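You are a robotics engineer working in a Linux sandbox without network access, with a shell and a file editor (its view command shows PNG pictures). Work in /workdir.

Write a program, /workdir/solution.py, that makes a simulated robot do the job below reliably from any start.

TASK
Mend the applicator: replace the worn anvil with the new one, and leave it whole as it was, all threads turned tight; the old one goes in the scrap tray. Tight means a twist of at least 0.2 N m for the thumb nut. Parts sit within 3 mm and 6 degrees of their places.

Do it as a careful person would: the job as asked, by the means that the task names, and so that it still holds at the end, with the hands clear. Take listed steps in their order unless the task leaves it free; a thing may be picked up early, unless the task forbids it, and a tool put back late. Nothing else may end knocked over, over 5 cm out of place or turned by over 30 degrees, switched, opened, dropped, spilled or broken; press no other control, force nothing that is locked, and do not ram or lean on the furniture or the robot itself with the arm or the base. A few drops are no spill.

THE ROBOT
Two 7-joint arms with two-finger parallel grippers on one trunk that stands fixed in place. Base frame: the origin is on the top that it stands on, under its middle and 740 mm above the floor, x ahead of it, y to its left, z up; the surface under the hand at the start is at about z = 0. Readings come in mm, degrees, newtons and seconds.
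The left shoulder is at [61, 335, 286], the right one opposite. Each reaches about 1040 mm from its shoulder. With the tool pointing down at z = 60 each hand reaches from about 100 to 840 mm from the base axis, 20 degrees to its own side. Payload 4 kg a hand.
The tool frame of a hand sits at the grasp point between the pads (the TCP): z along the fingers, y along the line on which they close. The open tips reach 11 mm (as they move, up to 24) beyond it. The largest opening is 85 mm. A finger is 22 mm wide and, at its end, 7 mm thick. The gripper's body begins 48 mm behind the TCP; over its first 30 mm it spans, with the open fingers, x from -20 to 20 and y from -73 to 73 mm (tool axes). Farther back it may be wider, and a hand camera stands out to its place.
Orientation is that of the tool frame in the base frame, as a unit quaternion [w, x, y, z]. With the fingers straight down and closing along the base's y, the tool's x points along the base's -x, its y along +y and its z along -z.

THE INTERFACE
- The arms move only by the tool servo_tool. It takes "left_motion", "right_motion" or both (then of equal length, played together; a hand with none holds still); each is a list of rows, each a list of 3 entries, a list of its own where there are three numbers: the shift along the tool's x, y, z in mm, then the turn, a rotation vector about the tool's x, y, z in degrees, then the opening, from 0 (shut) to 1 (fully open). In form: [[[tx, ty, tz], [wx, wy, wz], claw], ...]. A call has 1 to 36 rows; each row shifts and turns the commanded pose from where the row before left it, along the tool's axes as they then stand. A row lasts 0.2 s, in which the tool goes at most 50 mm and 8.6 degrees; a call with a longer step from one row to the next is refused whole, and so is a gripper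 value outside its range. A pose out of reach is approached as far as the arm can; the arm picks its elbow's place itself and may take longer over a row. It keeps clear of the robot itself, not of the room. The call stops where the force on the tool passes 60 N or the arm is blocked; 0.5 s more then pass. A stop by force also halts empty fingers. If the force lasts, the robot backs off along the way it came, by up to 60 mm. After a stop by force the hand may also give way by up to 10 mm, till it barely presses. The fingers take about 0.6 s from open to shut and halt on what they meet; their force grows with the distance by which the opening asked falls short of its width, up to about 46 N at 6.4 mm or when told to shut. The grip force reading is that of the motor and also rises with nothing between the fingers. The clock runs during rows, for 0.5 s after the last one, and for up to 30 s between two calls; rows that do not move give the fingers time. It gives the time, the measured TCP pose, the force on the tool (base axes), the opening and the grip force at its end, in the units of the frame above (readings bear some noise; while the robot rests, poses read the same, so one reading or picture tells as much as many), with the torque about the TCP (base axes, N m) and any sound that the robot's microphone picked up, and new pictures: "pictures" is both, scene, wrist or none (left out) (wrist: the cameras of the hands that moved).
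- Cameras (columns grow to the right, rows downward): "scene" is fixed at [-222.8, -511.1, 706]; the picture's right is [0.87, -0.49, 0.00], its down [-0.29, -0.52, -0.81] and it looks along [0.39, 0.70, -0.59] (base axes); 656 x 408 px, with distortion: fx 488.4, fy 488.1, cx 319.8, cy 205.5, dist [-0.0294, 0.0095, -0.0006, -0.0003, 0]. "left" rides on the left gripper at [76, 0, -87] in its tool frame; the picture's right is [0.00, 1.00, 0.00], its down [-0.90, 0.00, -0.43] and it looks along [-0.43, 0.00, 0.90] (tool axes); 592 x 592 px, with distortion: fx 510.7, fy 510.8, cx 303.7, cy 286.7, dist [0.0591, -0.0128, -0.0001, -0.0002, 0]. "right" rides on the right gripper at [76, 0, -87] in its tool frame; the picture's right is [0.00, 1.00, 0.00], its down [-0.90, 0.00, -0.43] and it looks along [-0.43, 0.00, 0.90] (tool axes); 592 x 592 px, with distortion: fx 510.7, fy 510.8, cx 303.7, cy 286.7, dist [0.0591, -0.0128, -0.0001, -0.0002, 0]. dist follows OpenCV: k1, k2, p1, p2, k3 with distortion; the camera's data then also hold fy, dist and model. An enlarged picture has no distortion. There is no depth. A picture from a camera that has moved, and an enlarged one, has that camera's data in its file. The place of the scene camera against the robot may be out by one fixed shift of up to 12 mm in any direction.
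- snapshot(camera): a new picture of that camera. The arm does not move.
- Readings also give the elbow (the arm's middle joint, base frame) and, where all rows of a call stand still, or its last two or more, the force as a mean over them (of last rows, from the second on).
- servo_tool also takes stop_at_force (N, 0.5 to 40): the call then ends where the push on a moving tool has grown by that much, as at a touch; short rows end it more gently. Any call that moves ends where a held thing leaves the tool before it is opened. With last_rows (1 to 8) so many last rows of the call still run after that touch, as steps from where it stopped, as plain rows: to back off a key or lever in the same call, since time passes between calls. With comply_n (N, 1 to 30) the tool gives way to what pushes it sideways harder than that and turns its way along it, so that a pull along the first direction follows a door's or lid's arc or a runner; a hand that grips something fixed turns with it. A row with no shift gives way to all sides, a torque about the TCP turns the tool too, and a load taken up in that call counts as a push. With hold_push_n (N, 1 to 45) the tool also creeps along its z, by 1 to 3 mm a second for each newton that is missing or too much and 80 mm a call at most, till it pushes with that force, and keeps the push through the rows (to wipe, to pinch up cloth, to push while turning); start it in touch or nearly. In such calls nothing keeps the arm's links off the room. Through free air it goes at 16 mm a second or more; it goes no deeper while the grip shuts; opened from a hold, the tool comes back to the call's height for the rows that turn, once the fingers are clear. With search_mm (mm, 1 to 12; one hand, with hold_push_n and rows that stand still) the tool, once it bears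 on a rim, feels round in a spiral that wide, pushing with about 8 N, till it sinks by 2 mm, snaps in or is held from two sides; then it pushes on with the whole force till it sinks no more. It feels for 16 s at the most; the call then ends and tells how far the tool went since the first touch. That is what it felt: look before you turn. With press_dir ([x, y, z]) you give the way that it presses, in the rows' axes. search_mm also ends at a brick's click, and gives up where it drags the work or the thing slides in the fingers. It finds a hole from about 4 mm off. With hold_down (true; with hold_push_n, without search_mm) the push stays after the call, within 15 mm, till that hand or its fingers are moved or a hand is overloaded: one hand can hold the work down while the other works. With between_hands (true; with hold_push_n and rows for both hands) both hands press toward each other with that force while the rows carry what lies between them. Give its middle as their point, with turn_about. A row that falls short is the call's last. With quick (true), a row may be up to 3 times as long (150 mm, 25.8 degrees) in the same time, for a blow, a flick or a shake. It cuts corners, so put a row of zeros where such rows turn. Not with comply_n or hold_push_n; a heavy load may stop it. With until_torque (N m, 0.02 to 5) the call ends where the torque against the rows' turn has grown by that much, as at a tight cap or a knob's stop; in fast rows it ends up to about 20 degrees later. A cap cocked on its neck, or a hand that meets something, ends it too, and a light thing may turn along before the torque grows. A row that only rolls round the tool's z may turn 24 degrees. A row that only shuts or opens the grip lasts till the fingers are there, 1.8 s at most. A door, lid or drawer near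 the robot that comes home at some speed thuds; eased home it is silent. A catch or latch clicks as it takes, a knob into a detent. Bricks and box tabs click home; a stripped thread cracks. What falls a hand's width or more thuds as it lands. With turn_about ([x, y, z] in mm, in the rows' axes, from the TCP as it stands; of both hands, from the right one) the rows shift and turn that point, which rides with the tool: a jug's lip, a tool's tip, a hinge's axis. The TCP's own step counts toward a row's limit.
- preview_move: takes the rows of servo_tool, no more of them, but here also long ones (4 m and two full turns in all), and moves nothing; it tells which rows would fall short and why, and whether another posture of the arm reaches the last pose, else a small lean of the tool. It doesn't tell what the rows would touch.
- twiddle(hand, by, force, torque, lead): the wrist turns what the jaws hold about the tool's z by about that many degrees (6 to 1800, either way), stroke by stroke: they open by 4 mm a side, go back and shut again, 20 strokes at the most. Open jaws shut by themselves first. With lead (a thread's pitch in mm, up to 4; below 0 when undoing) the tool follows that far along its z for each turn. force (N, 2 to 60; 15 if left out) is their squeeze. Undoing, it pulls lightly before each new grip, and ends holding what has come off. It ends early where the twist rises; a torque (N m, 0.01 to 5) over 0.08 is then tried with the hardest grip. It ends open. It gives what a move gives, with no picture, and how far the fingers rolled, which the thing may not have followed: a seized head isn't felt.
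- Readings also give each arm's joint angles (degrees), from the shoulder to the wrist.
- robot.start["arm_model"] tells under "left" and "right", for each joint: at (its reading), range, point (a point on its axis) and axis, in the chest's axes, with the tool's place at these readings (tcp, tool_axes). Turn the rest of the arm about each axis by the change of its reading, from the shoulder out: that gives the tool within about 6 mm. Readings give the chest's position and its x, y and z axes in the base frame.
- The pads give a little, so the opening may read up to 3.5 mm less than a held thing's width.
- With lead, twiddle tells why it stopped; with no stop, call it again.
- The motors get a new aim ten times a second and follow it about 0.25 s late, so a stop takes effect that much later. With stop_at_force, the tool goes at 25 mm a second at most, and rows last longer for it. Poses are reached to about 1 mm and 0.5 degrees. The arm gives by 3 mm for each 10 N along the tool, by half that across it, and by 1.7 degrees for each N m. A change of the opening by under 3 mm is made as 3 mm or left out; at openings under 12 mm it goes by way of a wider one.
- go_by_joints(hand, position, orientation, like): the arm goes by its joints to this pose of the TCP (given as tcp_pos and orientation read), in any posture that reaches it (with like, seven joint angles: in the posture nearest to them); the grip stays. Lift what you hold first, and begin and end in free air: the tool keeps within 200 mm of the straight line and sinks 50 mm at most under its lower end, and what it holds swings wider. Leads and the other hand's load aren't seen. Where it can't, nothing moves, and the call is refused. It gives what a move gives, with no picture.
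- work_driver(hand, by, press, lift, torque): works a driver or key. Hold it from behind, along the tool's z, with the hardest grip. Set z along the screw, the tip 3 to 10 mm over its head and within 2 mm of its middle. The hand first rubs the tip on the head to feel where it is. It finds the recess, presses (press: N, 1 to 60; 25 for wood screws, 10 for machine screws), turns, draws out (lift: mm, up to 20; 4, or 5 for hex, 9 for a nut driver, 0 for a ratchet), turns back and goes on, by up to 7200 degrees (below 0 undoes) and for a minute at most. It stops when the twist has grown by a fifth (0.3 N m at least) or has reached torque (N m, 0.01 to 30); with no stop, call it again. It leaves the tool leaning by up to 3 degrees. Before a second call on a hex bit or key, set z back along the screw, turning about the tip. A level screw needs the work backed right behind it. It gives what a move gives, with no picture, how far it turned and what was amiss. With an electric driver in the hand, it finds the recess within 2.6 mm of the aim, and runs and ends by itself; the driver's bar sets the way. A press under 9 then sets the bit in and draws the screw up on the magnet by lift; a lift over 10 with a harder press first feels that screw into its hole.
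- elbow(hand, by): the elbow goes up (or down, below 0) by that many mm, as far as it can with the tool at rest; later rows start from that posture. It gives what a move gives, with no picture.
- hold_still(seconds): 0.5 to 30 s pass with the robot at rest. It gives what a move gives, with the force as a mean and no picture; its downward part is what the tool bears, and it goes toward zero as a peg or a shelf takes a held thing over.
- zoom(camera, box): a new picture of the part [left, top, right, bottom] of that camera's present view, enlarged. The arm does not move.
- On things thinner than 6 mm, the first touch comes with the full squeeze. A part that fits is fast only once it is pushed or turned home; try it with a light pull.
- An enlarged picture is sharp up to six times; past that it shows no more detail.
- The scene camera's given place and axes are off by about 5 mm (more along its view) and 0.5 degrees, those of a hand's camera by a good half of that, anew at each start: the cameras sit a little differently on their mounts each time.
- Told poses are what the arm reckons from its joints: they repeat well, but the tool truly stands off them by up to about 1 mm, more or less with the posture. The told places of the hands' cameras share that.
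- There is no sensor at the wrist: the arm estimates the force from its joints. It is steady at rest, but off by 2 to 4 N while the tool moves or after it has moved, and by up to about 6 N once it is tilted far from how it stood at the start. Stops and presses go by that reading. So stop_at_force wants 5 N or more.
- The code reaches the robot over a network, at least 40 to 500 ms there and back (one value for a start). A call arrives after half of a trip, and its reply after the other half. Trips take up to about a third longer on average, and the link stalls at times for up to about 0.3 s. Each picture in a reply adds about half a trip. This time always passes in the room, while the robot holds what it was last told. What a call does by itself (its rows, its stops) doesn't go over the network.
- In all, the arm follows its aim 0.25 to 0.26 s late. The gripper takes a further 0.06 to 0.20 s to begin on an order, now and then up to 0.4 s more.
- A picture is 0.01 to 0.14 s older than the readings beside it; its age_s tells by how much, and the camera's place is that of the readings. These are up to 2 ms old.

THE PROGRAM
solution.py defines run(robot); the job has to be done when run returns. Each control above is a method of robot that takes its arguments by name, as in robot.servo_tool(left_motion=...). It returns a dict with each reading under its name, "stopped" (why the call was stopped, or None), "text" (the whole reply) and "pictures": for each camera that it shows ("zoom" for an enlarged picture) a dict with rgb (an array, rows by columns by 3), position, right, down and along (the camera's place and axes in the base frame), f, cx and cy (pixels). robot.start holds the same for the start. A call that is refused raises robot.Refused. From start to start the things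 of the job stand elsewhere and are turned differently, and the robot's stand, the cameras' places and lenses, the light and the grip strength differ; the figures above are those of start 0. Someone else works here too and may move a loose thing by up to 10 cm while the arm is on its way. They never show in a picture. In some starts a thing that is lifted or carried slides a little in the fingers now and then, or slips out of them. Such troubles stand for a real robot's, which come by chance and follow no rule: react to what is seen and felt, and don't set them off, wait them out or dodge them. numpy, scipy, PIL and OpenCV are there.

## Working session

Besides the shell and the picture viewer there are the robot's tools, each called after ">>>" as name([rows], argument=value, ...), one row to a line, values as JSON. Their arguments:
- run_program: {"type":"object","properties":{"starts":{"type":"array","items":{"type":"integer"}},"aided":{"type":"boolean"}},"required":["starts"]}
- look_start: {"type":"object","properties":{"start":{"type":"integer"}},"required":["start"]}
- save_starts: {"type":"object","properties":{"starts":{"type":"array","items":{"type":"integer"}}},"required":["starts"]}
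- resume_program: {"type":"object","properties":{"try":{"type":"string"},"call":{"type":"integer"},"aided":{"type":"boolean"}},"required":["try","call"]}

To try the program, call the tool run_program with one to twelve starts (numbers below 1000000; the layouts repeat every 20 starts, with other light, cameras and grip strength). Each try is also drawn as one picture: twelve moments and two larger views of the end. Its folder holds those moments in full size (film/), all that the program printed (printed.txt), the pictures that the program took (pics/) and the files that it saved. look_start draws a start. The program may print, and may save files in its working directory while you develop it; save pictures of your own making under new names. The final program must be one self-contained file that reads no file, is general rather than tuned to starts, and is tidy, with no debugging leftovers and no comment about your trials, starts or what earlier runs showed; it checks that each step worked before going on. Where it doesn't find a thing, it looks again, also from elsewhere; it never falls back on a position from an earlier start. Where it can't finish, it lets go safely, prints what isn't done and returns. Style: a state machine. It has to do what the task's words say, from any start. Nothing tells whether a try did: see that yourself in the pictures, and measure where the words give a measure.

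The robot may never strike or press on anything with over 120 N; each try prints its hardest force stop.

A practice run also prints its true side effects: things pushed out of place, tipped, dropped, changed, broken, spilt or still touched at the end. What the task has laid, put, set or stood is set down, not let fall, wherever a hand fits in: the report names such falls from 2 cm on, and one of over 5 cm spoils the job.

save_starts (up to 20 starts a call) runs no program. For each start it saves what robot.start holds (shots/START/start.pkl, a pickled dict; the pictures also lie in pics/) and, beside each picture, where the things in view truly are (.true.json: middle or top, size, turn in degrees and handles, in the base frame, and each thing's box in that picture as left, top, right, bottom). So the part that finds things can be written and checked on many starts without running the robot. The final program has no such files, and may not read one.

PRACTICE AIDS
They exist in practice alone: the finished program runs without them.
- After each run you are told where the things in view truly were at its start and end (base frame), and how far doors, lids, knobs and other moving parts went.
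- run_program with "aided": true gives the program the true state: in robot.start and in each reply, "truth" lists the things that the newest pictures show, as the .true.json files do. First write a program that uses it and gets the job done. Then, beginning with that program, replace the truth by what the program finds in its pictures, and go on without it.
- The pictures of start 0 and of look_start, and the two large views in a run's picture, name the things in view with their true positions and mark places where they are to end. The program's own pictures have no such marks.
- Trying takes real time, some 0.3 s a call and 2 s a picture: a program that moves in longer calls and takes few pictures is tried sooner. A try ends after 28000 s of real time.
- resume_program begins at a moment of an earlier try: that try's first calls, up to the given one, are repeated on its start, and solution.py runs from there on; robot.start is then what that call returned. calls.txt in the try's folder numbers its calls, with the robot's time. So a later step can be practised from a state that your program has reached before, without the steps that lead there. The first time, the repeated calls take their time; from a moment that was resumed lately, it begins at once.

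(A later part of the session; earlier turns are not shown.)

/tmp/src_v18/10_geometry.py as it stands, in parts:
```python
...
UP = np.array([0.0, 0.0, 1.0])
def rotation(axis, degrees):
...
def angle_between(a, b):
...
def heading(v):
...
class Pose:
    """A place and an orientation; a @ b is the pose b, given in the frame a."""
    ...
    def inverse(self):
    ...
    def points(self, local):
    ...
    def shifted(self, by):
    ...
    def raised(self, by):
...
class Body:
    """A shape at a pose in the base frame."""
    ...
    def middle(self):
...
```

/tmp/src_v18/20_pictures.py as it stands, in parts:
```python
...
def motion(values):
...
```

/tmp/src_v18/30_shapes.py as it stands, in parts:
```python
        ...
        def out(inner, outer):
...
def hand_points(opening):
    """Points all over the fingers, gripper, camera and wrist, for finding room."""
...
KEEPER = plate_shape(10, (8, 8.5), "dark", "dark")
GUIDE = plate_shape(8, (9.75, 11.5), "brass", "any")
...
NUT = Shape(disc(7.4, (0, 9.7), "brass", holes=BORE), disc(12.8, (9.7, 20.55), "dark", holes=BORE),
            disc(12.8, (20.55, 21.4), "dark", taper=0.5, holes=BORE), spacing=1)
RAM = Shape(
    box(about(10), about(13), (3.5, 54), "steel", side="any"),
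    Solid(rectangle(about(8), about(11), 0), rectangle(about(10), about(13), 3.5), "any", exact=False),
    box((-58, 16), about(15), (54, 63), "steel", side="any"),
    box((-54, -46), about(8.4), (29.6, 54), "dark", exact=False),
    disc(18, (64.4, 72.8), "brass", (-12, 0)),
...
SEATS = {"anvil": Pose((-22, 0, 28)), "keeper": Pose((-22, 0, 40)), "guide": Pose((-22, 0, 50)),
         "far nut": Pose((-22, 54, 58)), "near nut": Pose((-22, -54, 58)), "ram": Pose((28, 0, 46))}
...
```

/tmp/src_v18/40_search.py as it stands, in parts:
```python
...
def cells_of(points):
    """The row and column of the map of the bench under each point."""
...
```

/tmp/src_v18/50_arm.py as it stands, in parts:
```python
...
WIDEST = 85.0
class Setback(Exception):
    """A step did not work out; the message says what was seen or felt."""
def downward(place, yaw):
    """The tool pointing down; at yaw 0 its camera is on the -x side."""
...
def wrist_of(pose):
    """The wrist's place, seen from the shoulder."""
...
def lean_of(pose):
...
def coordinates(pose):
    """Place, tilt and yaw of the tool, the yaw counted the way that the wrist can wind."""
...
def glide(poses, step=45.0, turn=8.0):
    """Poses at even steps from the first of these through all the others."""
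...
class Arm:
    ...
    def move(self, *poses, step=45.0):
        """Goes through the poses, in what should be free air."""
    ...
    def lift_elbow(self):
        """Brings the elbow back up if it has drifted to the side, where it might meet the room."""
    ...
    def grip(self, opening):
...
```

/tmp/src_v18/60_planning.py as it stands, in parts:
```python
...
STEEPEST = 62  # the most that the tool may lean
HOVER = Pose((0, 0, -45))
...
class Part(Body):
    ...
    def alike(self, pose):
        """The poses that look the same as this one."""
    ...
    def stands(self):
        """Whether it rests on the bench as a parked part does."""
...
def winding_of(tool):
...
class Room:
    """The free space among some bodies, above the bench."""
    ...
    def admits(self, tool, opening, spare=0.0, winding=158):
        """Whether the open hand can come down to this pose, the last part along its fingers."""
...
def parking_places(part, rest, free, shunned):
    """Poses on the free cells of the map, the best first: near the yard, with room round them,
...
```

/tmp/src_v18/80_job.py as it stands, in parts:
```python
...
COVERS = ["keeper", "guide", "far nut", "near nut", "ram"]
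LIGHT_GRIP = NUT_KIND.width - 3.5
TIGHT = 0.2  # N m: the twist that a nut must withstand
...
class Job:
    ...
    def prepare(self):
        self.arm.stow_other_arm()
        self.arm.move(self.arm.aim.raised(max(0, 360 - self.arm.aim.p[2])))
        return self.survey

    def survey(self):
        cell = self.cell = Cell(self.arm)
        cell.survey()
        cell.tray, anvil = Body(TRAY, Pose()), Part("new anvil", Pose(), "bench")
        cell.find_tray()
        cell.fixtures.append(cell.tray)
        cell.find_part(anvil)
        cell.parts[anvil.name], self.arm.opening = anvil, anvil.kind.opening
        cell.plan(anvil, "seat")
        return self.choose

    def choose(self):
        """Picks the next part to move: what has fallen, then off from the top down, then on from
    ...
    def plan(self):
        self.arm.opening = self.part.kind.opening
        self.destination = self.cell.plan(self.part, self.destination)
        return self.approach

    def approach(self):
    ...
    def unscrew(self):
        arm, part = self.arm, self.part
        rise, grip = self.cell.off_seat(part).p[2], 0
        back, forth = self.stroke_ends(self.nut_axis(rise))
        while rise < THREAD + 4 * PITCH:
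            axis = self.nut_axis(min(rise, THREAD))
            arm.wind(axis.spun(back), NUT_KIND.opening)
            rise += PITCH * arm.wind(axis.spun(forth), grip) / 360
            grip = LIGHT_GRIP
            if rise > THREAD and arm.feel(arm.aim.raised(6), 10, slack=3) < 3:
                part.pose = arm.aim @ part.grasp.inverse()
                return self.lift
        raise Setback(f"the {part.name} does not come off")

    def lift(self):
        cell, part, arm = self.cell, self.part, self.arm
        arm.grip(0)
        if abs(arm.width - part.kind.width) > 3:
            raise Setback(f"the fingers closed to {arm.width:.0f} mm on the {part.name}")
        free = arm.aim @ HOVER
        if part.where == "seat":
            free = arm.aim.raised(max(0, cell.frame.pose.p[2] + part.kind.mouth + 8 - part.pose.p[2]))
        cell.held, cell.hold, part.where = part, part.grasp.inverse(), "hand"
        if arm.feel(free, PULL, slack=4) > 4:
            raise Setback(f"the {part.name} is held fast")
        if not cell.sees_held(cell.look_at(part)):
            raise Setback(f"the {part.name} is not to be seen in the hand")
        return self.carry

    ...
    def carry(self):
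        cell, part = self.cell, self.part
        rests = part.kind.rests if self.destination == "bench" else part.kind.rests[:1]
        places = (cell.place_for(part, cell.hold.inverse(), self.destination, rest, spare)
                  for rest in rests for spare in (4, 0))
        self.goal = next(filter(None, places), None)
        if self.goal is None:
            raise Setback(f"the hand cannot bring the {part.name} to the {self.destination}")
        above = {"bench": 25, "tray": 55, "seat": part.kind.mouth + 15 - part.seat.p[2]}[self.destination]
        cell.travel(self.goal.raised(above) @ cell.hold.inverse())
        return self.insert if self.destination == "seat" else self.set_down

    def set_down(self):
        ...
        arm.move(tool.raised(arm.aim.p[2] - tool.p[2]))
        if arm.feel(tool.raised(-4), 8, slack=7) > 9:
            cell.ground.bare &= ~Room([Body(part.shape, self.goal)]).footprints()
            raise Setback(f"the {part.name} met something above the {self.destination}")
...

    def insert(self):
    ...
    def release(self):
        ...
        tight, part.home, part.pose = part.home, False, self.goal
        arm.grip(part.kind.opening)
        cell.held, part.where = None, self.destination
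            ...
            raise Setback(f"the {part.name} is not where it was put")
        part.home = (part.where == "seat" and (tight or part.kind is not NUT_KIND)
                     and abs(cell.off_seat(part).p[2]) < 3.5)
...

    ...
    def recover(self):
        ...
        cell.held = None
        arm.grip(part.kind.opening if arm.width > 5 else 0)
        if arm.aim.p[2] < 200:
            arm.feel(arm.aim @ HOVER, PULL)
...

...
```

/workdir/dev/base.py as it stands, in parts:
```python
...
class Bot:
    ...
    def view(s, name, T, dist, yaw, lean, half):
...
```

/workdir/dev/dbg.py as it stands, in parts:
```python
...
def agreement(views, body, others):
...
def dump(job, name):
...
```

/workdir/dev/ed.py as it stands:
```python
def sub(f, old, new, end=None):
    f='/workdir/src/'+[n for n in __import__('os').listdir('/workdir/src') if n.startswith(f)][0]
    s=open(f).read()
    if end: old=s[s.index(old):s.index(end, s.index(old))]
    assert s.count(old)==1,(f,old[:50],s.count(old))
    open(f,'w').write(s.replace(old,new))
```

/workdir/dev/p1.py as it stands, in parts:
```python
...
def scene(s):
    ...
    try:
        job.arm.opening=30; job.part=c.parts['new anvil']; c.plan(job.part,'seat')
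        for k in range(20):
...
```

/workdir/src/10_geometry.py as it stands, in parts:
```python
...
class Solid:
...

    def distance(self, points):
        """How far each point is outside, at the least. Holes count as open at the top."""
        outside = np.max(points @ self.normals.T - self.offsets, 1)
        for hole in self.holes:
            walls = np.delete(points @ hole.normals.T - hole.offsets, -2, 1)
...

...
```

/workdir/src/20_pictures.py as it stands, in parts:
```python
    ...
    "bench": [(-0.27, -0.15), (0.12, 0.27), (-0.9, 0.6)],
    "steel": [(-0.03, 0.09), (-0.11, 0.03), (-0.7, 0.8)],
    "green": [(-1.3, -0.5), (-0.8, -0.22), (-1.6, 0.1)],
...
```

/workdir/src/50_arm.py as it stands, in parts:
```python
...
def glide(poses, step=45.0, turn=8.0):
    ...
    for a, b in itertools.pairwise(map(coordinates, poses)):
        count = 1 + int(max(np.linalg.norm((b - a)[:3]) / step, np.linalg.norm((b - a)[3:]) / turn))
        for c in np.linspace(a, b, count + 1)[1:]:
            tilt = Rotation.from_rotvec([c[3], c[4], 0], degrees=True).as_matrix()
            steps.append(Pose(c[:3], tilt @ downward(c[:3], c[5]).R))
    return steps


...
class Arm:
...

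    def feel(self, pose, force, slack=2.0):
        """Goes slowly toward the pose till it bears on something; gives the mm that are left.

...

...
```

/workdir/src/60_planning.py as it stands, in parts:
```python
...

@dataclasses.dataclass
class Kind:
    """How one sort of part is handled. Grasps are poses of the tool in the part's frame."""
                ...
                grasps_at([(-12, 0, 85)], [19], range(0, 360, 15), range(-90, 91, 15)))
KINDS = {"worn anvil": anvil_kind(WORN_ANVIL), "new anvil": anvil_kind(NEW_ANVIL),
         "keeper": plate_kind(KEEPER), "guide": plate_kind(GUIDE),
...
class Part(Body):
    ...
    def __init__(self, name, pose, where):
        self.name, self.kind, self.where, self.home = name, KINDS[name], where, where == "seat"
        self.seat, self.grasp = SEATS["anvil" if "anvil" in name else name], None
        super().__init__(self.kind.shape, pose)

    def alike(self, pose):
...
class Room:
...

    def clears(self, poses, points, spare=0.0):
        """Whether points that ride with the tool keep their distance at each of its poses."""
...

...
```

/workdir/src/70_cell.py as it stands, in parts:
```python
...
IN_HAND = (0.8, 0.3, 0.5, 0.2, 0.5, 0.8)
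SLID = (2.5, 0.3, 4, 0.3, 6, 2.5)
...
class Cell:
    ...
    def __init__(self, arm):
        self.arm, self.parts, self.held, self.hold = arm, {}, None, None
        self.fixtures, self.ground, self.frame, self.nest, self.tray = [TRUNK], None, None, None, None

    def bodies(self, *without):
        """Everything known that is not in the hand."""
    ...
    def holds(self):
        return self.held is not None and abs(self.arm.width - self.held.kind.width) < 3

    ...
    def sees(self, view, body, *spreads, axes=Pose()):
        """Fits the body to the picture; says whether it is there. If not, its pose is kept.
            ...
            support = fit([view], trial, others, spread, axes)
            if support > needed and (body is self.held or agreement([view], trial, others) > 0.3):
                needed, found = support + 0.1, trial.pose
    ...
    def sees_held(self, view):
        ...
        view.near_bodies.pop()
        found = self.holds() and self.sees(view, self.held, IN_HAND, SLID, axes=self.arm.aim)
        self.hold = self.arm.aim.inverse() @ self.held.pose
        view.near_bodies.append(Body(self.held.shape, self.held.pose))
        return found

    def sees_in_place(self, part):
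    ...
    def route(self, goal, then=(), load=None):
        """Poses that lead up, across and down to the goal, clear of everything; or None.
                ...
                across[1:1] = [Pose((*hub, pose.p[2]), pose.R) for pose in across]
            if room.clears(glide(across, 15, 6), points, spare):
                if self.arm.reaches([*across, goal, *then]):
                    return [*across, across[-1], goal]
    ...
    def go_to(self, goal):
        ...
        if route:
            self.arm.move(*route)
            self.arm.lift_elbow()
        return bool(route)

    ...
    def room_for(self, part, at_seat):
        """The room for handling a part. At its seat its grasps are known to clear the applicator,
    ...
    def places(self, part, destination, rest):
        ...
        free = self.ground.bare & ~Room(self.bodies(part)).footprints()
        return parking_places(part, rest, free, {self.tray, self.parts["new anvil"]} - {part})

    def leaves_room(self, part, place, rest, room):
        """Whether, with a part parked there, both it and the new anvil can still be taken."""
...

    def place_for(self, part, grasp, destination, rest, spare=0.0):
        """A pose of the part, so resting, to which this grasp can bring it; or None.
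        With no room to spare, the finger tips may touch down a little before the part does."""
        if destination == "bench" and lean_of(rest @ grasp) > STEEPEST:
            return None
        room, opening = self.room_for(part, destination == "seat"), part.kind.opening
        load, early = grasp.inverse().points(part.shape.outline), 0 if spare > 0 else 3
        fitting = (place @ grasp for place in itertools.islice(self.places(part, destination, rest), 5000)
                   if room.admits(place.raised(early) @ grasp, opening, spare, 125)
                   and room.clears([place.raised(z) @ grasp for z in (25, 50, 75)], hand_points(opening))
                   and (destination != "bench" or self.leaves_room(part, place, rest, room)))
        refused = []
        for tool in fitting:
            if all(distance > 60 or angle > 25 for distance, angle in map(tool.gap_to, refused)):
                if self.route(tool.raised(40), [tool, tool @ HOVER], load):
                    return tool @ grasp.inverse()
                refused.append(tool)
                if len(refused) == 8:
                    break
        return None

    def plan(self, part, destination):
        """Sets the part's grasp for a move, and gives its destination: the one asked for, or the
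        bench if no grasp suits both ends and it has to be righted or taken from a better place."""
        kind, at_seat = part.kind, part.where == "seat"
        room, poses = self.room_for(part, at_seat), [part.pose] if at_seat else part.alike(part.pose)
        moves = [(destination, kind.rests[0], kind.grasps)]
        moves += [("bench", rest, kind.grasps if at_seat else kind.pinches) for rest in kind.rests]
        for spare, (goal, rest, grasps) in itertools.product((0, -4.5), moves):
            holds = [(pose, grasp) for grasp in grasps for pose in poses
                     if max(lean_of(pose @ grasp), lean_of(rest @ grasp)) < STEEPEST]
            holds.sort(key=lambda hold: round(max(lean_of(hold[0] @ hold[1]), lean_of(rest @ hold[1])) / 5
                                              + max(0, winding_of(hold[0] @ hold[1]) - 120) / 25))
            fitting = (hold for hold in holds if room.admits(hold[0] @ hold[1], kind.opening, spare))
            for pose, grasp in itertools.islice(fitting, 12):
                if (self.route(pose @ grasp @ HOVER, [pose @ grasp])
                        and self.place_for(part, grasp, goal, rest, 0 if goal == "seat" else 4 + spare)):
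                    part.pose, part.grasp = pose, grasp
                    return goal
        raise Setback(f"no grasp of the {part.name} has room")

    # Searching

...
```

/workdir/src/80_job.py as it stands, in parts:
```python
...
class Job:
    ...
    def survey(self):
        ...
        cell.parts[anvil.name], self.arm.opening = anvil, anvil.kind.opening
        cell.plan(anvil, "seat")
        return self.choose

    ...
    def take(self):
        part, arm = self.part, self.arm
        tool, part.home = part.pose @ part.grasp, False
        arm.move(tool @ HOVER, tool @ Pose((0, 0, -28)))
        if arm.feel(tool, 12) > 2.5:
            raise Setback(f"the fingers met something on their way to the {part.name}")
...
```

```bash
cd /workdir/dev; export OMP_NUM_THREADS=1; python - <<'E'
from ed import sub
sub('20','"steel": [(-0.03, 0.09), (-0.11, 0.03), (-0.7, 0.8)]','"steel": [(-0.03, 0.14), (-0.17, 0.03), (-0.7, 0.8)]')
sub('50','''        count = 1 + int(max(np.linalg.norm((b - a)[:3]) / step, np.linalg.norm((b - a)[3:]) / turn))
''','''        distance, tilt, yaw = map(np.linalg.norm, np.split(b - a, [3, 5]))
        count = 1 + int(max(distance / step, (tilt + yaw) / turn))
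''')
sub('50','''            tilt = Rotation.from_rotvec([c[3], c[4], 0], degrees=True).as_matrix()
            steps.append(Pose(c[:3], tilt @ downward(c[:3], c[5]).R))
''','''            steps.append(motion([*c[:5], 0]) @ downward((0, 0, 0), c[5]))
''')
sub('50','''    def feel(self''','''    def sweep(self, poses):
        """Goes a long way. If the tool leans it goes in short legs, for the elbow then drifts."""
        steps = glide([self.aim, *poses])
        leg = 6 if np.ptp([coordinates(step)[3:5] for step in steps], 0).max() > 35 else 35
        for first in range(1, len(steps), leg):
            self.move(*steps[first:first + leg])
            self.lift_elbow()

    def feel(self''')
sub('70','''            self.arm.move(*route)
            self.arm.lift_elbow()
''','''            self.arm.sweep(route)
''')
sub('70','''            if room.clears(glide(across, 15, 6), points, spare):
''','''            steps = glide(across, 15, 6)
            if room.clears(steps, points, spare) and all(np.hypot(*wrist_of(step)[:2]) > 210 for step in steps):
''')

sub('60','@dataclasses.dataclass\nclass Kind','''class Grasp(Pose):
    """A pose of the tool in a part's frame, with the part's width between the pads and the
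    opening of the jaws on their way in."""

    def __init__(self, pose, width, opening):
        super().__init__(pose.p, pose.R)
        self.width, self.opening = width, opening


@dataclasses.dataclass
class Kind:
    """How one sort of part is handled."""

    shape: Shape
    period: int  # degrees after which it looks the same
    mouth: float  # height in the frame at which it comes free of its seat
    rests: list  # how it can be put down: first as it is parked, last the farthest from that
    grasps: list  # those that have room at its seat
    pinches: list  # those for picking it up wherever it has fallen

    def tilts(self):
        """Orientations all round, apart from the spin, in which it may lean on something."""
        tilts = [rest.R for rest in self.rests]
        for pitch in np.arange(20, 180, 23):
            count = int(np.ceil(self.period / 25 * np.sin(np.radians(pitch))))
            tilts += [rotation("y", pitch) @ rotation("z", self.period * k / count) for k in range(count)]
        return tilts

    def onward_grasps(self, rest):
        """The grasps that take it on from a rest: to its seat, or to a rest nearer the parked one."""
        def lean(grasp, *rests):
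            return max(lean_of(r @ grasp) if (r @ grasp).points(hand_points(grasp.opening))[:, 2].min() > 0
                       else np.inf for r in rests)

        if rest is self.rests[0]:
            return self.grasps[:2]
        leans = [min(lean(grasp, rest, better) for better in self.rests[:self.rests.index(rest)])
                 for grasp in self.pinches]
        return [grasp for grasp, lean in zip(self.pinches, leans) if lean < min(STEEPEST, min(leans) + 6)]


def rests_of(shape, *tilts):
    turns = [rotation(axis, degrees) for axis, degrees in tilts]
    return [Pose(-np.min(shape.corners @ turn[2]) * UP, turn) for turn in turns]


def grasps_at(jaws, points, distances, yaws, leans=(0,), top=np.eye(3)):
    """Grasps that aim at a point of the part, with the tool's origin some distance short of it."""
    return [Grasp(Pose(point, top @ rotation("z", yaw) @ rotation("y", lean)) @ downward(distance * UP, 0), *jaws)
            for distance, point, yaw, lean in itertools.product(distances, points, yaws, leans)]


def anvil_kind(shape):
    jaws = 13.8, 30
    return Kind(
        shape, 180, 40, rests_of(shape, ("y", 0), ("y", 92.5), ("x", 101.5)),
        [grasp for lean in (0, 15, 22, 30) for yaw, sign in ((0, -1), (180, 1))
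         for grasp in grasps_at(jaws, [(0, 0, 29)], [16], [yaw], [sign * lean])],
        grasps_at(jaws, [(0, 0, 26)], (18, 22, 26), (0, 90), range(-150, 151, 15)))


def plate_kind(shape):
    """A plate that stands on its edge is taken by its faces, and put down so that it tips flat."""
    thickness, leans = shape.corners[:, 2].max(), range(-30, 31, 15)
    return Kind(
        shape, 180, 71.2, rests_of(shape, ("y", 0), ("y", -55)),
        grasps_at((32, 39), [(0, -41, 4)], [21.7], [-90]),
        grasps_at((32, 39), [(0, y, 4) for y in (0, -20, 20, -41, 41)], (21.7, 25), [-90], leans)
        + grasps_at((26, 33), [(0, y, 4) for y in (-60, 60)], (21.7, 25), [-90], leans)
        + grasps_at((thickness, 20), [(0, y, thickness / 2) for y in (0, -30, 30, -55, 55)], (24, 30),
                    (-90, 90), leans, top=rotation("y", 90)))


NUT_WIDTH, NUT_OPENING = NUT_JAWS = 25.6, 33
NUT_KIND = Kind(
    NUT, 15, 71.2, rests_of(NUT, ("y", 0), ("y", 90), ("y", 180)),
    grasps_at(NUT_JAWS, [(0, 0, 15)], [18], (-150, -180, -120, -210)),
    grasps_at(NUT_JAWS, [(0, 0, 15)], (18, 21), (0, 180), range(-180, 180, 15)))
# The ram is too heavy to be turned over by its shank: for that it is taken by flat faces.
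RAM_KIND = Kind(
    RAM, 360, 98.2, rests_of(RAM, ("y", -31), ("x", 85), ("x", -85), ("y", 84)),
    grasps_at((17.8, 38), [(-12, 0, 85)], [13], (-90, -270)),
    grasps_at((17.8, 38), [(-12, 0, 85)], [19], range(0, 360, 15), (-15, 0, 15))
    + grasps_at((20, 34), [(0, 0, 36)], [17], (-90, 90), [-120, -105, -90, 90, 105, 120])
    + grasps_at((74, 85), [(-21, 0, 58.5)], [8], (-90, 90), range(-90, 91, 9))
    + grasps_at((30, 42), [(-38, 0, 58.5)], [17], [0], (-27, -55, -84))
    + grasps_at((30, 42), [(-38, 0, 58.5)], [17], [180], (27, 55, 84)))
''',end='KINDS = {')
sub('60','''        self.seat, self.grasp = SEATS["anvil" if "anvil" in name else name], None
''','''        self.seat, self.grasp = SEATS["anvil" if "anvil" in name else name], None
        self.failed_grasps = []
''')

sub('70','abs(self.arm.width - self.held.kind.width) < 3','abs(self.arm.width - self.held.grasp.width) < 3')
sub('70','(body is self.held or agreement([view], trial, others) > 0.3)','(body is self.held or support + agreement([view], trial, others) > 0.6)')
sub('70','''        found = self.holds() and self.sees(view, self.held, IN_HAND, SLID, axes=self.arm.aim)
        self.hold = self.arm.aim.inverse() @ self.held.pose
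        view.near_bodies.append(Body(self.held.shape, self.held.pose))
        return found
''','''        part, tool, found = self.held, self.arm.aim, False
        for slide in (0, 8, 16) if self.holds() else ():
            part.pose = (tool @ self.hold).raised(-slide)
            found = self.sees(view, part, *([SLID] if slide else [IN_HAND, SLID]), axes=tool)
            if found:
                self.hold = tool.inverse() @ part.pose
                break
        part.pose = tool @ self.hold
        view.near_bodies.append(Body(part.shape, part.pose))
        return found
''')
sub('70','''        return parking_places(part, rest, free, {self.tray, self.parts["new anvil"]} - {part})
''','''        return parking_places(part, rest, free, {self.tray, self.parts["new anvil"], self.hemmed_in} - {part, None})
''')
sub('70','''        self.arm, self.parts, self.held, self.hold = arm, {}, None, None
''','''        self.arm, self.parts, self.held, self.hold, self.hemmed_in = arm, {}, None, None, None
''')
sub('70','    def leaves_room(','''    def place_for(self, part, grasp, destination, rest, spare=0.0):
        """A pose of the part, so resting, to which this grasp can bring it; or None.
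        With no room to spare, the finger tips may touch down a little before the part does."""
        hand, early = hand_points(grasp.opening), 0 if spare > 0 else 3
        if destination == "bench" and (lean_of(rest @ grasp) > STEEPEST
                                       or (rest @ grasp).points(hand)[:, 2].min() < -early):
            return None
        room, onward = self.room_for(part, destination == "seat"), part.kind.onward_grasps(rest)
        fitting = (place @ grasp for place in itertools.islice(self.places(part, destination, rest), 5000)
                   if room.admits(place.raised(early) @ grasp, grasp.opening, spare, 125)
                   and room.clears([place.raised(z) @ grasp for z in (25, 50, 75)], hand)
                   and (destination != "bench" or self.leaves_room(part, place, onward, room)))
        load, refused = grasp.inverse().points(part.shape.outline), []
        for tool in fitting:
            if all(distance > 60 or angle > 25 for distance, angle in map(tool.gap_to, refused)):
                if self.route(tool.raised(40), [tool, tool @ HOVER], load):
                    return tool @ grasp.inverse()
                refused.append(tool)
                if len(refused) == 8:
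                    break
        return None

    def leaves_room(self, part, place, onward, room):
        """Whether, with a part parked there, both it and the new anvil can still be taken."""
        anvil = self.parts["new anvil"]
        if anvil is not part and anvil.where == "bench" and anvil.grasp:
            if not Room([Body(part.shape, place)]).admits(anvil.pose @ anvil.grasp, WIDEST / 2):
                return False
        return not onward or any(room.admits(place @ grasp, grasp.opening, 4, 125) for grasp in onward)

    def plan(self, part, destination):
        """Sets the part's grasp for a move, and gives its destination: the one asked for, or the
        bench if no grasp suits both ends and it has to be righted or taken from a better place.
        Gives None if no grasp has room."""
        def awkwardness(hold):
            pose, grasp = hold
            return round(max(lean_of(pose @ grasp), lean_of(rest @ grasp)) / 5
                         + max(0, winding_of(pose @ grasp) - 120) / 25 + 2 * part.failed_grasps.count(grasp))

        kind, at_seat = part.kind, part.where == "seat"
        room, poses = self.room_for(part, at_seat), [part.pose] if at_seat else part.alike(part.pose)
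        moves = [(destination, kind.rests[0], kind.grasps)]
        moves += [("bench", rest, kind.grasps if at_seat else kind.pinches) for rest in kind.rests]
        for spare, (goal, rest, grasps) in itertools.product((0, -4.5), moves):
            holds = [(pose, grasp) for grasp in grasps for pose in poses
                     if max(lean_of(pose @ grasp), lean_of(rest @ grasp)) < STEEPEST]
            fitting = ((pose, grasp) for pose, grasp in sorted(holds, key=awkwardness)
                       if room.admits(pose @ grasp, grasp.opening, spare))
            for pose, grasp in itertools.islice(fitting, 12):
                self.arm.opening = grasp.opening
                if (self.route(pose @ grasp @ HOVER, [pose @ grasp])
                        and self.place_for(part, grasp, goal, rest, 0 if goal == "seat" else 4 + spare)):
                    part.pose, part.grasp = pose, grasp
                    return goal
        return None

    def neighbour_of(self, part):
        """The parked part that is most in the way of this one; None if there is none near."""
        def gap(other):
            return Room([part]).distance(other.pose.points(other.shape.outline)) - other.middle[2]

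        near = [p for p in self.parts.values() if p is not part and p.where == "bench" and gap(p) < 45]
        return min(near, key=gap, default=None)

''',end='    # Searching')
sub('60','''    def clears(self''','''    def distance(self, points):
        return min(solid.distance(points).min() for solid in self.solids)

    def clears(self''')

sub('80','LIGHT_GRIP = NUT_KIND.width - 3.5','LIGHT_GRIP = NUT_WIDTH - 3.5')
sub('80','''        cell.parts[anvil.name], self.arm.opening = anvil, anvil.kind.opening
''','''        cell.parts[anvil.name] = anvil
''')
sub('80','''        self.arm.opening = self.part.kind.opening
        self.destination = self.cell.plan(self.part, self.destination)
        return self.approach
''','''        """Chooses a grasp. If none has room, a part that is in the way is moved first."""
        cell, part = self.cell, self.part
        destination = cell.plan(part, self.destination)
        if destination:
            self.destination = destination
            return self.approach
        neighbour = cell.neighbour_of(part)
        if neighbour and cell.plan(neighbour, "bench"):
            cell.hemmed_in, self.part, self.destination = part, neighbour, "bench"
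            return self.approach
        raise Setback(f"no grasp of the {part.name} has room")
''')
s=open('../src/80_job.py').read().replace('NUT_KIND.opening','NUT_OPENING').replace('abs(arm.width - part.kind.width)','abs(arm.width - part.grasp.width)').replace('arm.grip(part.kind.opening)','arm.grip(part.grasp.opening)')
open('../src/80_job.py','w').write(s)
sub('80','''        places = (cell.place_for(part, cell.hold.inverse(), self.destination, rest, spare)
                  for rest in rests for spare in (4, 0))
''','''        grasp = Grasp(cell.hold.inverse(), part.grasp.width, part.grasp.opening)
        places = (cell.place_for(part, grasp, self.destination, rest, spare) for rest in rests for spare in (4, 0))
''')
sub('80','''        if arm.feel(tool.raised(-4), 8, slack=7) > 9:
''','''        if arm.feel(tool.raised(-4), 8, slack=7) > 9 + 10 * len(part.failed_grasps):
''')
sub('80','''        part.home = (part.where == "seat" and''','''        part.failed_grasps.clear()
        part.home = (part.where == "seat" and''')
sub('80','''            return self.survey
        if cell.held:
''','''            return self.survey
        part.failed_grasps.append(part.grasp)
        arm.lift_elbow()
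        if cell.held:
''')
sub('80','''        arm.grip(part.kind.opening if arm.width > 5 else 0)
''','''        arm.grip(max(arm.opening, min(WIDEST, arm.width + 8)) if arm.width > 5 else 0)
''')
E
grep -n "kind.opening\|kind.width\|turning_grasps" ../src/*.py x_drop.py p1.py dbg.py
```

```text
x_drop.py:12:        NOW['drop'] = False; k = int(RNG.integers(1, len(rows) - 2)); o = (NOW['job'].part.kind.width + 10) / 85
p1.py:31:            want=job.destination; job.arm.opening=job.part.kind.opening; job.plan(); p=job.part; tool=p.pose@p.grasp; job.arm.aim=tool
```

```bash
cd /workdir/dev; export OMP_NUM_THREADS=1; python - <<'E'
from ed import sub
sub('80','''        arm.grip(max(arm.opening, min(WIDEST, arm.width + 8)) if arm.width > 5 else 0)
''','''        arm.let_go()
''')
sub('80','''        arm.grip(min(WIDEST, arm.width + 8))
''','''        arm.let_go()
''')
sub('50','''    def look(self''','''    def let_go(self):
        """Opens the jaws a little if they are squeezing something."""
        if self.width > self.opening + 1.5:
            self.grip(min(WIDEST, self.width + 8))

    def look(self''')
E
sed -i 's/part.kind.width + 10) \/ 85/part.grasp.width + 10) \/ 85/' x_drop.py; sed -i 's/job.arm.opening=job.part.kind.opening; //' p1.py
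cat > p5.py <<'E'
"""Monte Carlo of the planner's recovery from drops: python p5.py seed layouts..."""
import sys; sys.path.insert(0,'/workdir/dev')
import p1, time, copy
from p1 import *
def step(job):
    c=job.cell; job.plan(); p=job.part; tool=p.pose@p.grasp; c.held,c.hold,p.where=p,p.grasp.inverse(),'hand'; job.arm.aim=tool@HOVER if p.pose.p[2]<27 else tool.raised(50)
    rests=p.kind.rests if job.destination=='bench' else p.kind.rests[:1]
    goal=next(filter(None,(c.place_for(p,p.grasp,job.destination,r,s) for r in rests for s in (4,0))),None); assert goal,'no place'
    r=c.route(goal.raised(40)@p.grasp); assert r,'route'
    path=glide([job.arm.aim]+r,20); k=[i for i,r in enumerate(p.kind.rests) if angle_between(r.R[2],goal.R[2])<3][0]
    if k and p.kind.shape in (KEEPER,GUIDE): goal=Pose(goal.p*[1,1,0],rotation('z',heading(goal.R[:,1])-90))
    p.pose,p.where,c.held=goal,job.destination,None; p.home=p.where=='seat'; job.arm.aim=r[-1].raised(10)
    return path,f'{p.name[:4]}>{job.destination[0]}{k}({lean_of(tool):.0f},{lean_of(r[-1]):.0f})'
def snap(job): return {n:(p.pose,p.where,p.home,p.grasp) for n,p in job.cell.parts.items()}
def back(job,S):
    for n,v in S.items(): p=job.cell.parts[n]; p.pose,p.where,p.home,p.grasp=v
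    job.cell.held=job.cell.hemmed_in=None; job.moves=0
if __name__=='__main__':
  rng=np.random.default_rng(int(sys.argv[1])); tot=bad=0
  for s in map(int,sys.argv[2:]):
    job=scene(s); c=job.cell; c.ground.bare|=(c.ground.bench>0); c.plan(c.parts['new anvil'],'seat')
    while job.choose()!=job.finish:
        p=job.part; path,_=step(job); S=snap(job); aim=job.arm.aim; dest=p.where
        for k in range(2 if p.name=='ram' or 'anvil' in p.name else 1):
            for _ in range(200):
                rests=p.kind.rests[:1] if p.shape in (KEEPER,GUIDE) else p.kind.rests; ri=rng.integers(len(rests))
                P=(Pose(R=rotation('z',rng.uniform(0,360)))@rests[ri]); at=path[rng.integers(len(path))].p[:2]+rng.normal(size=2)*40; P=P.shifted([*(at-P.points(p.shape.middle)[:2]),0])
                t=c.tray.pose.inverse().points(P.points(p.shape.outline))
                if np.all(np.abs(t[:,:2])<(46,61)): P=P.raised(6); break
                if Room(c.bodies(p)).distance(P.points(p.shape.outline))>0.5 and c.ground.bench[cells_of(P.p)]: break
            p.pose,p.where,p.home=P,'bench',False; out=[]; t0=time.time(); tot+=1
            if p.name=='worn anvil' and P.p[2]-rests[ri].p[2]>5: back(job,S); continue
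            try:
                for n in range(7):
                    job.choose()
                    if job.part is not p:
                        if p.stands() and not c.plan(p,'seat' if p.name!='worn anvil' else 'tray'): out.append('LATER?')
                        break
                    out.append(step(job)[1])
                    if p.where!='bench': break
                else: assert 0,'loop'
            except (Setback,AssertionError) as e:
                out.append('FAIL '+str(e)); bad+=1; pickle.dump((s,snap(job) and {n:(q.pose.p,q.pose.R,q.where) for n,q in c.parts.items()},p.name),open(f'/tmp/mc_{s}_{tot}.pkl','wb'))
            if len(out)>2 or out and out[-1][:4] in('FAIL','LATE') or p.name=='ram' and os.environ.get('V'): print(s,tot,p.name,dest,'rest',ri,P.points(p.shape.middle).round(),' '.join(out),'%.0fs'%(time.time()-t0),flush=True)
            back(job,S); job.arm.aim=aim
  print('bad',bad,'of',tot)
E
sed -i 's/^import p1, time, copy/import p1, time, copy, os, pickle/' p5.py; (V=1 timeout 550 python p5.py 1 20 23 26 28 > /tmp/a.txt 2>&1 &  V=1 timeout 550 python p5.py 1 31 33 37 39 > /tmp/b.txt 2>&1; wait); cat /tmp/a.txt /tmp/b.txt | cut -c1-170
```

```text
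20 1 ram bench rest 1 [314. -81.  17.] ram>b1(5,5) ram>b0(49,46) 2s
20 2 ram bench rest 2 [309. -25.  17.] ram>b0(49,46) 1s
20 3 near nut bench rest 2 [213.  30.  11.] near>b2(0,0) near>b2(0,0) near>b2(0,0) near>b2(0,0) near>b2(0,0) near>b2(0,0) near>b2(0,0) FAIL loop 5s
20 7 worn anvil tray rest 2 [149.  46.  10.] worn>b2(3,3) worn>b0(41,60) worn>t0(15,15) 4s
20 9 new anvil seat rest 2 [126.  68.  10.] new >b2(3,3) new >b0(41,60) new >s0(0,0) 2s
20 10 new anvil seat rest 1 [200.  -6.   8.] new >b1(2,2) new >b0(47,45) new >s0(0,0) 1s
20 13 far nut seat rest 2 [327. -50.  11.] far >b2(0,0) far >b2(0,0) far >b2(0,0) far >b2(0,0) far >b2(0,0) far >b2(0,0) far >b2(0,0) FAIL loop 5s
Traceback (most recent call last):
  File "/workdir/dev/p5.py", line 23, in <module>
    p=job.part; path,_=step(job); S=snap(job); aim=job.arm.aim; dest=p.where
                       ~~~~^^^^^
  File "/workdir/dev/p5.py", line 10, in step
    path=glide([job.arm.aim]+r,20); k=[i for i,r in enumerate(p.kind.rests) if angle_between(r.R[2],goal.R[2])<3][0]
                                      ~~~~~~~~~~~~~~~~~~~~~~~~~~~~~~~~~~~~~~~~~~~~~~~~~~~~~~~~~~~~~~~~~~~~~~~~~~~^^^
IndexError: list index out of range
31 1 ram bench rest 1 [221. -38.  17.] ram>b1(5,5) ram>b0(40,53) 2s
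31 2 ram bench rest 0 [373. -84.  33.]  0s
31 3 near nut bench rest 2 [ 428. -152.   11.] near>b2(0,0) near>b2(0,0) near>b2(0,0) near>b2(0,0) near>b2(0,0) near>b2(0,0) near>b2(0,0) FAIL loop 6s
31 9 new anvil seat rest 1 [74. 22.  8.] FAIL no grasp of the new anvil has room 6s
31 13 far nut seat rest 2 [ 324. -214.   11.] far >b2(0,0) far >b2(0,0) far >b2(0,0) far >b2(0,0) far >b2(0,0) far >b2(0,0) far >b2(0,0) FAIL loop 5s
31 14 near nut seat rest 2 [221. -72.  11.] near>b2(0,0) near>b2(0,0) near>b2(0,0) near>b2(0,0) near>b2(0,0) near>b2(0,0) near>b2(0,0) FAIL loop 5s
Traceback (most recent call last):
  File "/workdir/dev/p5.py", line 23, in <module>
    p=job.part; path,_=step(job); S=snap(job); aim=job.arm.aim; dest=p.where
                       ~~~~^^^^^
  File "/workdir/dev/p5.py", line 10, in step
    path=glide([job.arm.aim]+r,20); k=[i for i,r in enumerate(p.kind.rests) if angle_between(r.R[2],goal.R[2])<3][0]
                                      ~~~~~~~~~~~~~~~~~~~~~~~~~~~~~~~~~~~~~~~~~~~~~~~~~~~~~~~~~~~~~~~~~~~~~~~~~~~^^^
IndexError: list index out of range
```

```bash
cd /workdir; for f in runs/02[02]_*/log.txt; do grep -A2 "== lift .* anvil" $f | grep -o " w [0-9.]*" | tr -d '\n'; done; echo; for f in runs/02[02]_*/log.txt; do grep -A2 "== lift \(guide\|keeper\)" $f | grep -o " w [0-9.]*" | tr -d '\n'; done | cut -c1-400; echo; grep -n "tip\b\|tip_" dev/*.py | grep -v "^dev/c[0-9]\|^dev/b[0-9]" | cut -c1-220 | head -20
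```

```text
 w 14.0 w 14.0 w 14.0 w 14.0 w 14.1 w 14.0 w 14.0 w 14.0 w 12.0 w 14.0 w 14.0 w 14.0 w 13.9 w 13.9 w 14.0 w 14.0 w 13.9 w 13.9 w 14.0 w 14.0 w 14.0 w 14.0 w 13.9 w 12.1 w 13.9 w 14.0 w 14.0 w 13.9 w 13.9 w 13.9 w 14.0 w 14.0 w 14.0 w 14.0 w 13.9 w 13.9 w 11.9
 w 32.0 w 32.0 w 32.0 w 32.0 w 32.0 w 32.0 w 32.0 w 32.0 w 32.1 w 32.1 w 31.8 w 31.8 w 31.8 w 31.8 w 31.9 w 31.9 w 31.9 w 31.9 w 31.9 w 31.9 w 31.9 w 0.0 w 31.9 w 31.9 w 32.0 w 32.0 w 32.0 w 32.0 w 31.9 w 31.9 w 31.9 w 31.9 w 32.0 w 32.0 w 32.0 w 32.0 w 32.0 w 32.0 w 32.0 w 32.0 w 32.0 w 32.0 w 32.0 w 32.0 w 31.9 w 31.9 w 31.9 w 31.9 w 31.9 w 31.9 w 32.0 w 32.0 w 32.0 w 32.0 w 32.0 w 31.9 w 31.9 w

dev/dims.py:9: pw=11,pt=7.5,pl=21,ptip=0,
dev/dims.py:11:def tip(w):
dev/dims.py:38:        t=tip(w)+np.interp(w,[0,30,50,85],[o.ptip,o.ptip30,o.ptip50,o.ptip85]); L=[]
```

```bash
cd /workdir/dev; export OMP_NUM_THREADS=1; python - <<'E'
from ed import sub
sub('60','''    grasps_at(NUT_JAWS, [(0, 0, 15)], (18, 21), (0, 180), range(-180, 180, 15)))''','''    grasps_at(NUT_JAWS, [(0, 0, 15)], (18, 21), (0, 180), range(-180, 180, 15))
    + grasps_at(NUT_JAWS, [(0, 0, 8.5)], [19], (0, 180), (-150, -135, 135, 150)))''')
E
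sed -i 's/if angle_between(r.R\[2\],goal.R\[2\])<3\]\[0\]/if angle_between(r.R[2],goal.R[2])<3 or job.destination=="seat"][0]/' p5.py; (V=1 timeout 550 python p5.py 1 20 23 26 28 30 > /tmp/a.txt 2>&1 &  V=1 timeout 550 python p5.py 1 31 33 37 39 27 > /tmp/b.txt 2>&1; wait); cat /tmp/a.txt /tmp/b.txt | cut -c1-150
```

```text
20 1 ram bench rest 1 [314. -81.  17.] ram>b1(5,5) ram>b0(49,46) 3s
20 2 ram bench rest 2 [309. -25.  17.] ram>b0(49,46) 1s
20 7 worn anvil tray rest 2 [149.  46.  10.] worn>b2(3,3) worn>b0(41,60) worn>t0(15,15) 4s
20 9 new anvil seat rest 2 [126.  68.  10.] new >b2(3,3) new >b0(41,60) new >s0(0,0) 3s
20 10 new anvil seat rest 1 [200.  -6.   8.] new >b1(2,2) new >b0(47,45) new >s0(0,0) 2s
20 13 far nut seat rest 2 [327. -50.  11.] far >b1(45,45) far >b0(45,45) far >s0(0,0) 19s
20 15 ram seat rest 1 [ 298. -119.   17.] ram>b1(5,5) ram>b0(49,46) ram>s0(31,0) 2s
20 16 ram seat rest 2 [ 397. -161.   17.] ram>b2(5,5) ram>b0(49,46) ram>b0(17,17) ram>s0(31,0) 2s
23 17 ram bench rest 3 [ 209. -101.   36.] FAIL no grasp of the ram has room 3s
23 18 ram bench rest 0 [ 246. -225.   33.] LATER? 0s
23 19 near nut bench rest 2 [190. -48.  11.] new >b0(0,0) new >b0(0,0) new >b0(0,0) new >b0(0,0) new >b0(0,0) new >b0(0,0) new >b0(0,0) FAIL loop 204s
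23 26 new anvil seat rest 2 [115. -27.  10.] FAIL no grasp of the new anvil has room 39s
23 29 far nut seat rest 1 [133. -15.  13.] near>b0(0,0) near>b0(0,0) near>b0(0,0) near>b0(0,0) near>b0(0,0) near>b0(0,0) near>b0(0,0) FAIL loop 177s
23 31 ram seat rest 3 [ 362. -291.   36.] ram>b3(0,0) ram>b0(57,58) ram>s0(31,0) 4s
23 32 ram seat rest 2 [ 213. -237.   17.] FAIL no grasp of the ram has room 0s
26 33 ram bench rest 1 [ 294. -114.   17.] ram>b0(49,46) 1s
26 34 ram bench rest 3 [316. -86.  36.] ram>b3(0,0) ram>b0(57,58) 2s
26 39 worn anvil tray rest 2 [145.  -7.  10.] worn>b2(3,3) worn>b0(41,60) worn>t0(15,15) 4s
26 42 new anvil bench rest 2 [220. -65.  10.] new >b2(3,3) new >b0(41,60) new >s0(0,0) 4s
31 1 ram bench rest 1 [221. -38.  17.] ram>b1(5,5) ram>b0(40,53) 2s
31 2 ram bench rest 0 [373. -84.  33.]  0s
31 3 near nut bench rest 2 [ 428. -152.   11.] near>b2(0,0) near>b2(0,0) near>b2(0,0) near>b2(0,0) near>b2(0,0) near>b2(0,0) near>b2(0,0) FAIL loop 14
31 9 new anvil seat rest 1 [74. 22.  8.] FAIL no grasp of the new anvil has room 9s
31 13 far nut seat rest 2 [ 324. -214.   11.] far >b2(0,0) far >b2(0,0) far >b2(0,0) far >b2(0,0) far >b2(0,0) far >b2(0,0) far >b2(0,0) FAIL loop 150
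31 14 near nut seat rest 2 [221. -72.  11.] near>b2(0,0) near>b2(0,0) near>b2(0,0) near>b2(0,0) near>b2(0,0) near>b2(0,0) near>b2(0,0) FAIL loop 102s
31 15 ram seat rest 0 [ 372. -182.   33.] ram>s0(31,0) 0s
31 16 ram seat rest 1 [ 453. -124.   17.] ram>b1(5,5) ram>b0(40,53) ram>s0(31,0) 2s
33 17 ram bench rest 0 [ 218. -227.   33.]  0s
33 18 ram bench rest 0 [ 230. -192.   33.]  1s
```

```bash
cd /workdir/dev; export OMP_NUM_THREADS=1; python - <<'E'
from ed import sub
sub('70','''        self.arm, self.parts, self.held, self.hold, self.hemmed_in = arm, {}, None, None, None
''','''        self.arm, self.parts, self.held, self.hold = arm, {}, None, None
        self.awaited = set()  # parts on the bench whose planned grasps have to stay free
''')
sub('70','''{self.tray, self.parts["new anvil"], self.hemmed_in} - {part, None})''','''{self.tray, *self.awaited} - {part})''')
sub('70','''        room, onward = self.room_for(part, destination == "seat"), part.kind.onward_grasps(rest)
''','''        room, half_turned = self.room_for(part, destination == "seat"), lean_of(rest @ grasp) > 25
        onward = [] if half_turned and rest is not part.kind.rests[0] else part.kind.onward_grasps(rest)
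''')
sub('70','''        """Whether, with a part parked there, both''','''        """Whether, with a part parked there, both it and the awaited parts can still be taken."""
        return (all(Room([Body(part.shape, place)]).admits(other.pose @ other.grasp, other.grasp.opening + 12)
                    for other in self.awaited - {part})
                and (not onward or any(room.admits(place @ grasp, grasp.opening, 4, 125) for grasp in onward)))

''',end='    def plan(')
sub('70','    def neighbour_of(','''    def plan_clearing(self, part, destination):
        """Gives a parked part without which this one has room, with its removal planned; or None."""
        for other in self.bodies(part, *self.fixtures):
            if other.where == "bench" and np.linalg.norm(other.middle - part.middle) < 200:
                del self.parts[other.name]
                has_room = self.plan(part, destination)
                self.parts[other.name] = other
                if has_room:
                    self.awaited.add(part)
                    if self.plan(other, "bench"):
                        return other
        return None

''',end='    # Searching')
sub('60','''    def distance(self, points):
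        return min(solid.distance(points).min() for solid in self.solids)

''','')
sub('80','''        neighbour = cell.neighbour_of(part)
        if neighbour and cell.plan(neighbour, "bench"):
            cell.hemmed_in, self.part, self.destination = part, neighbour, "bench"
            return self.approach
        raise Setback(f"no grasp of the {part.name} has room")
''','''        neighbour = cell.plan_clearing(part, self.destination)
        if neighbour is None:
            raise Setback(f"no grasp of the {part.name} has room")
        self.part, self.destination = neighbour, "bench"
        return self.approach
''')
sub('80','''        cell.plan(anvil, "seat")
''','''        if cell.plan(anvil, "seat"):
            cell.awaited.add(anvil)
''')
sub('80','''        tool, part.home = part.pose @ part.grasp, False
''','''        tool, part.home = part.pose @ part.grasp, False
        self.cell.awaited.discard(part)
''')
s=open('p5.py').read()
s=s.replace("c=job.cell; job.plan(); p=job.part;","c=job.cell; job.plan(); p=job.part; c.awaited.discard(p);").replace("job.cell.held=job.cell.hemmed_in=None;","job.cell.held=None; job.cell.awaited&={job.cell.parts['new anvil']};").replace("c.plan(c.parts['new anvil'],'seat')","c.plan(c.parts['new anvil'],'seat') and c.awaited.add(c.parts['new anvil'])")
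s=s.replace("if len(out)>2 or out","if len(out)>4 or time.time()-t0>25 or out").replace("if Room(c.bodies(p)).distance(P.points(p.shape.outline))>0.5 and","if min(q.distance(P.points(p.shape.outline)).min() for q in Room(c.bodies(p)).solids)>0.5 and")
open('p5.py','w').write(s)
s=open('p1.py').read().replace("c.plan(job.part,'seat')","c.plan(job.part,'seat') and c.awaited.add(job.part)").replace("job.plan(); p=job.part;","job.plan(); p=job.part; c.awaited.discard(p);")
open('p1.py','w').write(s)
E
(timeout 570 python p5.py 1 20 23 26 28 30 21 22 24 25 29 > /tmp/a.txt 2>&1 &  timeout 570 python p5.py 1 31 33 37 39 27 32 34 35 36 38 > /tmp/b.txt 2>&1; wait); cat /tmp/a.txt /tmp/b.txt | cut -c1-150
```

```text
23 17 ram bench rest 3 [ 209. -101.   36.] FAIL no grasp of the ram has room 6s
23 18 ram bench rest 0 [ 246. -225.   33.] LATER? 0s
23 19 near nut bench rest 2 [190. -48.  11.] near>b1(45,45) near>b1(30,30) near>b1(30,30) near>b1(30,30) near>b1(30,30) near>b1(30,30) near>b1(30,30) 
23 26 new anvil seat rest 2 [115. -27.  10.] new >b2(33,34) new >b2(34,34) new >b2(34,34) new >b2(34,34) new >b2(34,34) new >b2(34,34) new >b2(34,34) 
23 29 far nut seat rest 1 [133. -15.  13.] far >b1(30,30) far >b1(30,30) far >b1(30,30) far >b1(30,30) far >b1(30,30) far >b1(30,30) far >b1(30,30) FA
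23 32 ram seat rest 2 [ 213. -237.   17.] FAIL no grasp of the ram has room 0s
28 51 ram bench rest 1 [ 270. -189.   17.] FAIL no grasp of the ram has room 0s
28 55 guide bench rest 0 [263. -44.   4.] LATER? 0s
28 57 worn anvil tray rest 2 [  95. -192.   10.] FAIL no grasp of the worn anvil has room 0s
28 58 worn anvil tray rest 2 [58. 51. 10.] FAIL no grasp of the worn anvil has room 0s
30 67 ram bench rest 3 [302.  26.  36.] FAIL no grasp of the ram has room 0s
30 74 worn anvil tray rest 2 [130. -76.  10.] FAIL no grasp of the worn anvil has room 0s
30 76 new anvil seat rest 1 [-39.  82.   8.] FAIL no grasp of the new anvil has room 0s
21 90 worn anvil tray rest 1 [115.  65.   8.] FAIL no grasp of the worn anvil has room 0s
21 91 new anvil seat rest 2 [59. 95. 10.] FAIL no grasp of the new anvil has room 0s
22 106 worn anvil tray rest 2 [243. -74.  10.] FAIL no grasp of the worn anvil has room 1s
24 121 worn anvil tray rest 0 [200. -33.  21.] FAIL no grasp of the worn anvil has room 1s
24 124 new anvil seat rest 1 [119.  35.   8.] FAIL no grasp of the new anvil has room 0s
25 137 worn anvil tray rest 1 [117.  -1.   8.] worn>b1(27,27) worn>b1(27,27) worn>b1(27,27) worn>b1(27,27) worn>b1(27,27) worn>b1(27,27) worn>b1(27,27
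25 138 worn anvil tray rest 1 [109.   6.   8.] worn>b1(27,27) worn>b1(27,27) worn>b1(27,27) worn>b1(27,27) worn>b1(27,27) worn>b1(27,27) worn>b1(27,27
25 140 new anvil seat rest 1 [ 44. 202.   8.] FAIL no grasp of the new anvil has room 0s
bad 19 of 162
31 13 far nut seat rest 2 [ 324. -214.   11.] far >b2(0,0) far >b1(45,45) far >b1(0,0) far >b0(45,45) far >s0(0,0) 14s
33 19 near nut bench rest 2 [231.  -9.  11.] near>b1(45,45) near>b1(0,0) near>b1(0,0) near>b1(0,0) near>b1(0,0) near>b1(0,0) near>b1(0,0) FAIL loop 44
33 24 worn anvil tray rest 2 [137. -70.  10.] FAIL no grasp of the worn anvil has room 0s
33 25 new anvil seat rest 2 [ 12. 141.  10.] FAIL no grasp of the new anvil has room 0s
33 26 new anvil seat rest 2 [234. -31.  10.] FAIL no grasp of the new anvil has room 21s
33 27 keeper seat rest 0 [ 256. -192.    5.] FAIL no grasp of the keeper has room 1s
33 30 near nut seat rest 2 [233. -61.  11.] near>b1(45,45) near>b1(0,0) near>b1(0,0) near>b1(0,0) near>b1(0,0) near>b1(0,0) near>b1(0,0) FAIL loop 41s
33 31 ram seat rest 1 [ 250. -194.   17.] FAIL no grasp of the ram has room 0s
33 32 ram seat rest 1 [ 209. -163.   17.] FAIL no grasp of the ram has room 0s
37 40 worn anvil tray rest 2 [109. -12.  10.] new >b0(30,30) worn>b2(3,3) worn>b0(56,45) worn>b0(0,0) worn>t0(15,15) 6s
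37 42 new anvil seat rest 2 [ 83. -18.  10.] new >b2(33,34) new >b2(3,3) new >b2(3,3) new >b2(3,3) new >b2(3,3) new >b2(3,3) new >b2(3,3) FAIL loop 16
39 51 near nut bench rest 2 [ 183. -163.   17.] FAIL no grasp of the near nut has room 5s
39 62 near nut seat rest 1 [257. -84.  13.] FAIL no grasp of the near nut has room 3s
39 64 ram seat rest 1 [ 280. -246.   17.] FAIL no grasp of the ram has room 0s
27 74 new anvil seat rest 2 [ 90. -29.  10.] FAIL no grasp of the new anvil has room 0s
27 78 near nut seat rest 2 [ 335. -229.   11.] near>b2(0,0) near>b1(45,45) near>b1(0,0) near>b0(45,45) near>s0(0,0) 6s
32 87 worn anvil tray rest 2 [ 97. 116.  10.] FAIL no grasp of the worn anvil has room 0s
34 99 near nut bench rest 0 [235. -63.  11.] LATER? 2s
34 104 worn anvil tray rest 2 [109. -77.  10.] FAIL no grasp of the worn anvil has room 0s
34 109 far nut seat rest 2 [ 339. -130.   11.] far >b2(0,0) far >b1(45,45) far >b1(21,15) far >b0(45,45) far >s0(0,0) 6s
35 119 worn anvil tray rest 2 [169. -88.  10.] FAIL no grasp of the worn anvil has room 0s
35 123 keeper seat rest 0 [ 256. -186.    5.] FAIL no grasp of the keeper has room 1s
36 135 worn anvil tray rest 1 [ 239. -122.    8.] FAIL no grasp of the worn anvil has room 1s
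36 140 new anvil seat rest 2 [ 354. -197.   10.] FAIL no grasp of the new anvil has room 1s
bad 19 of 162
```

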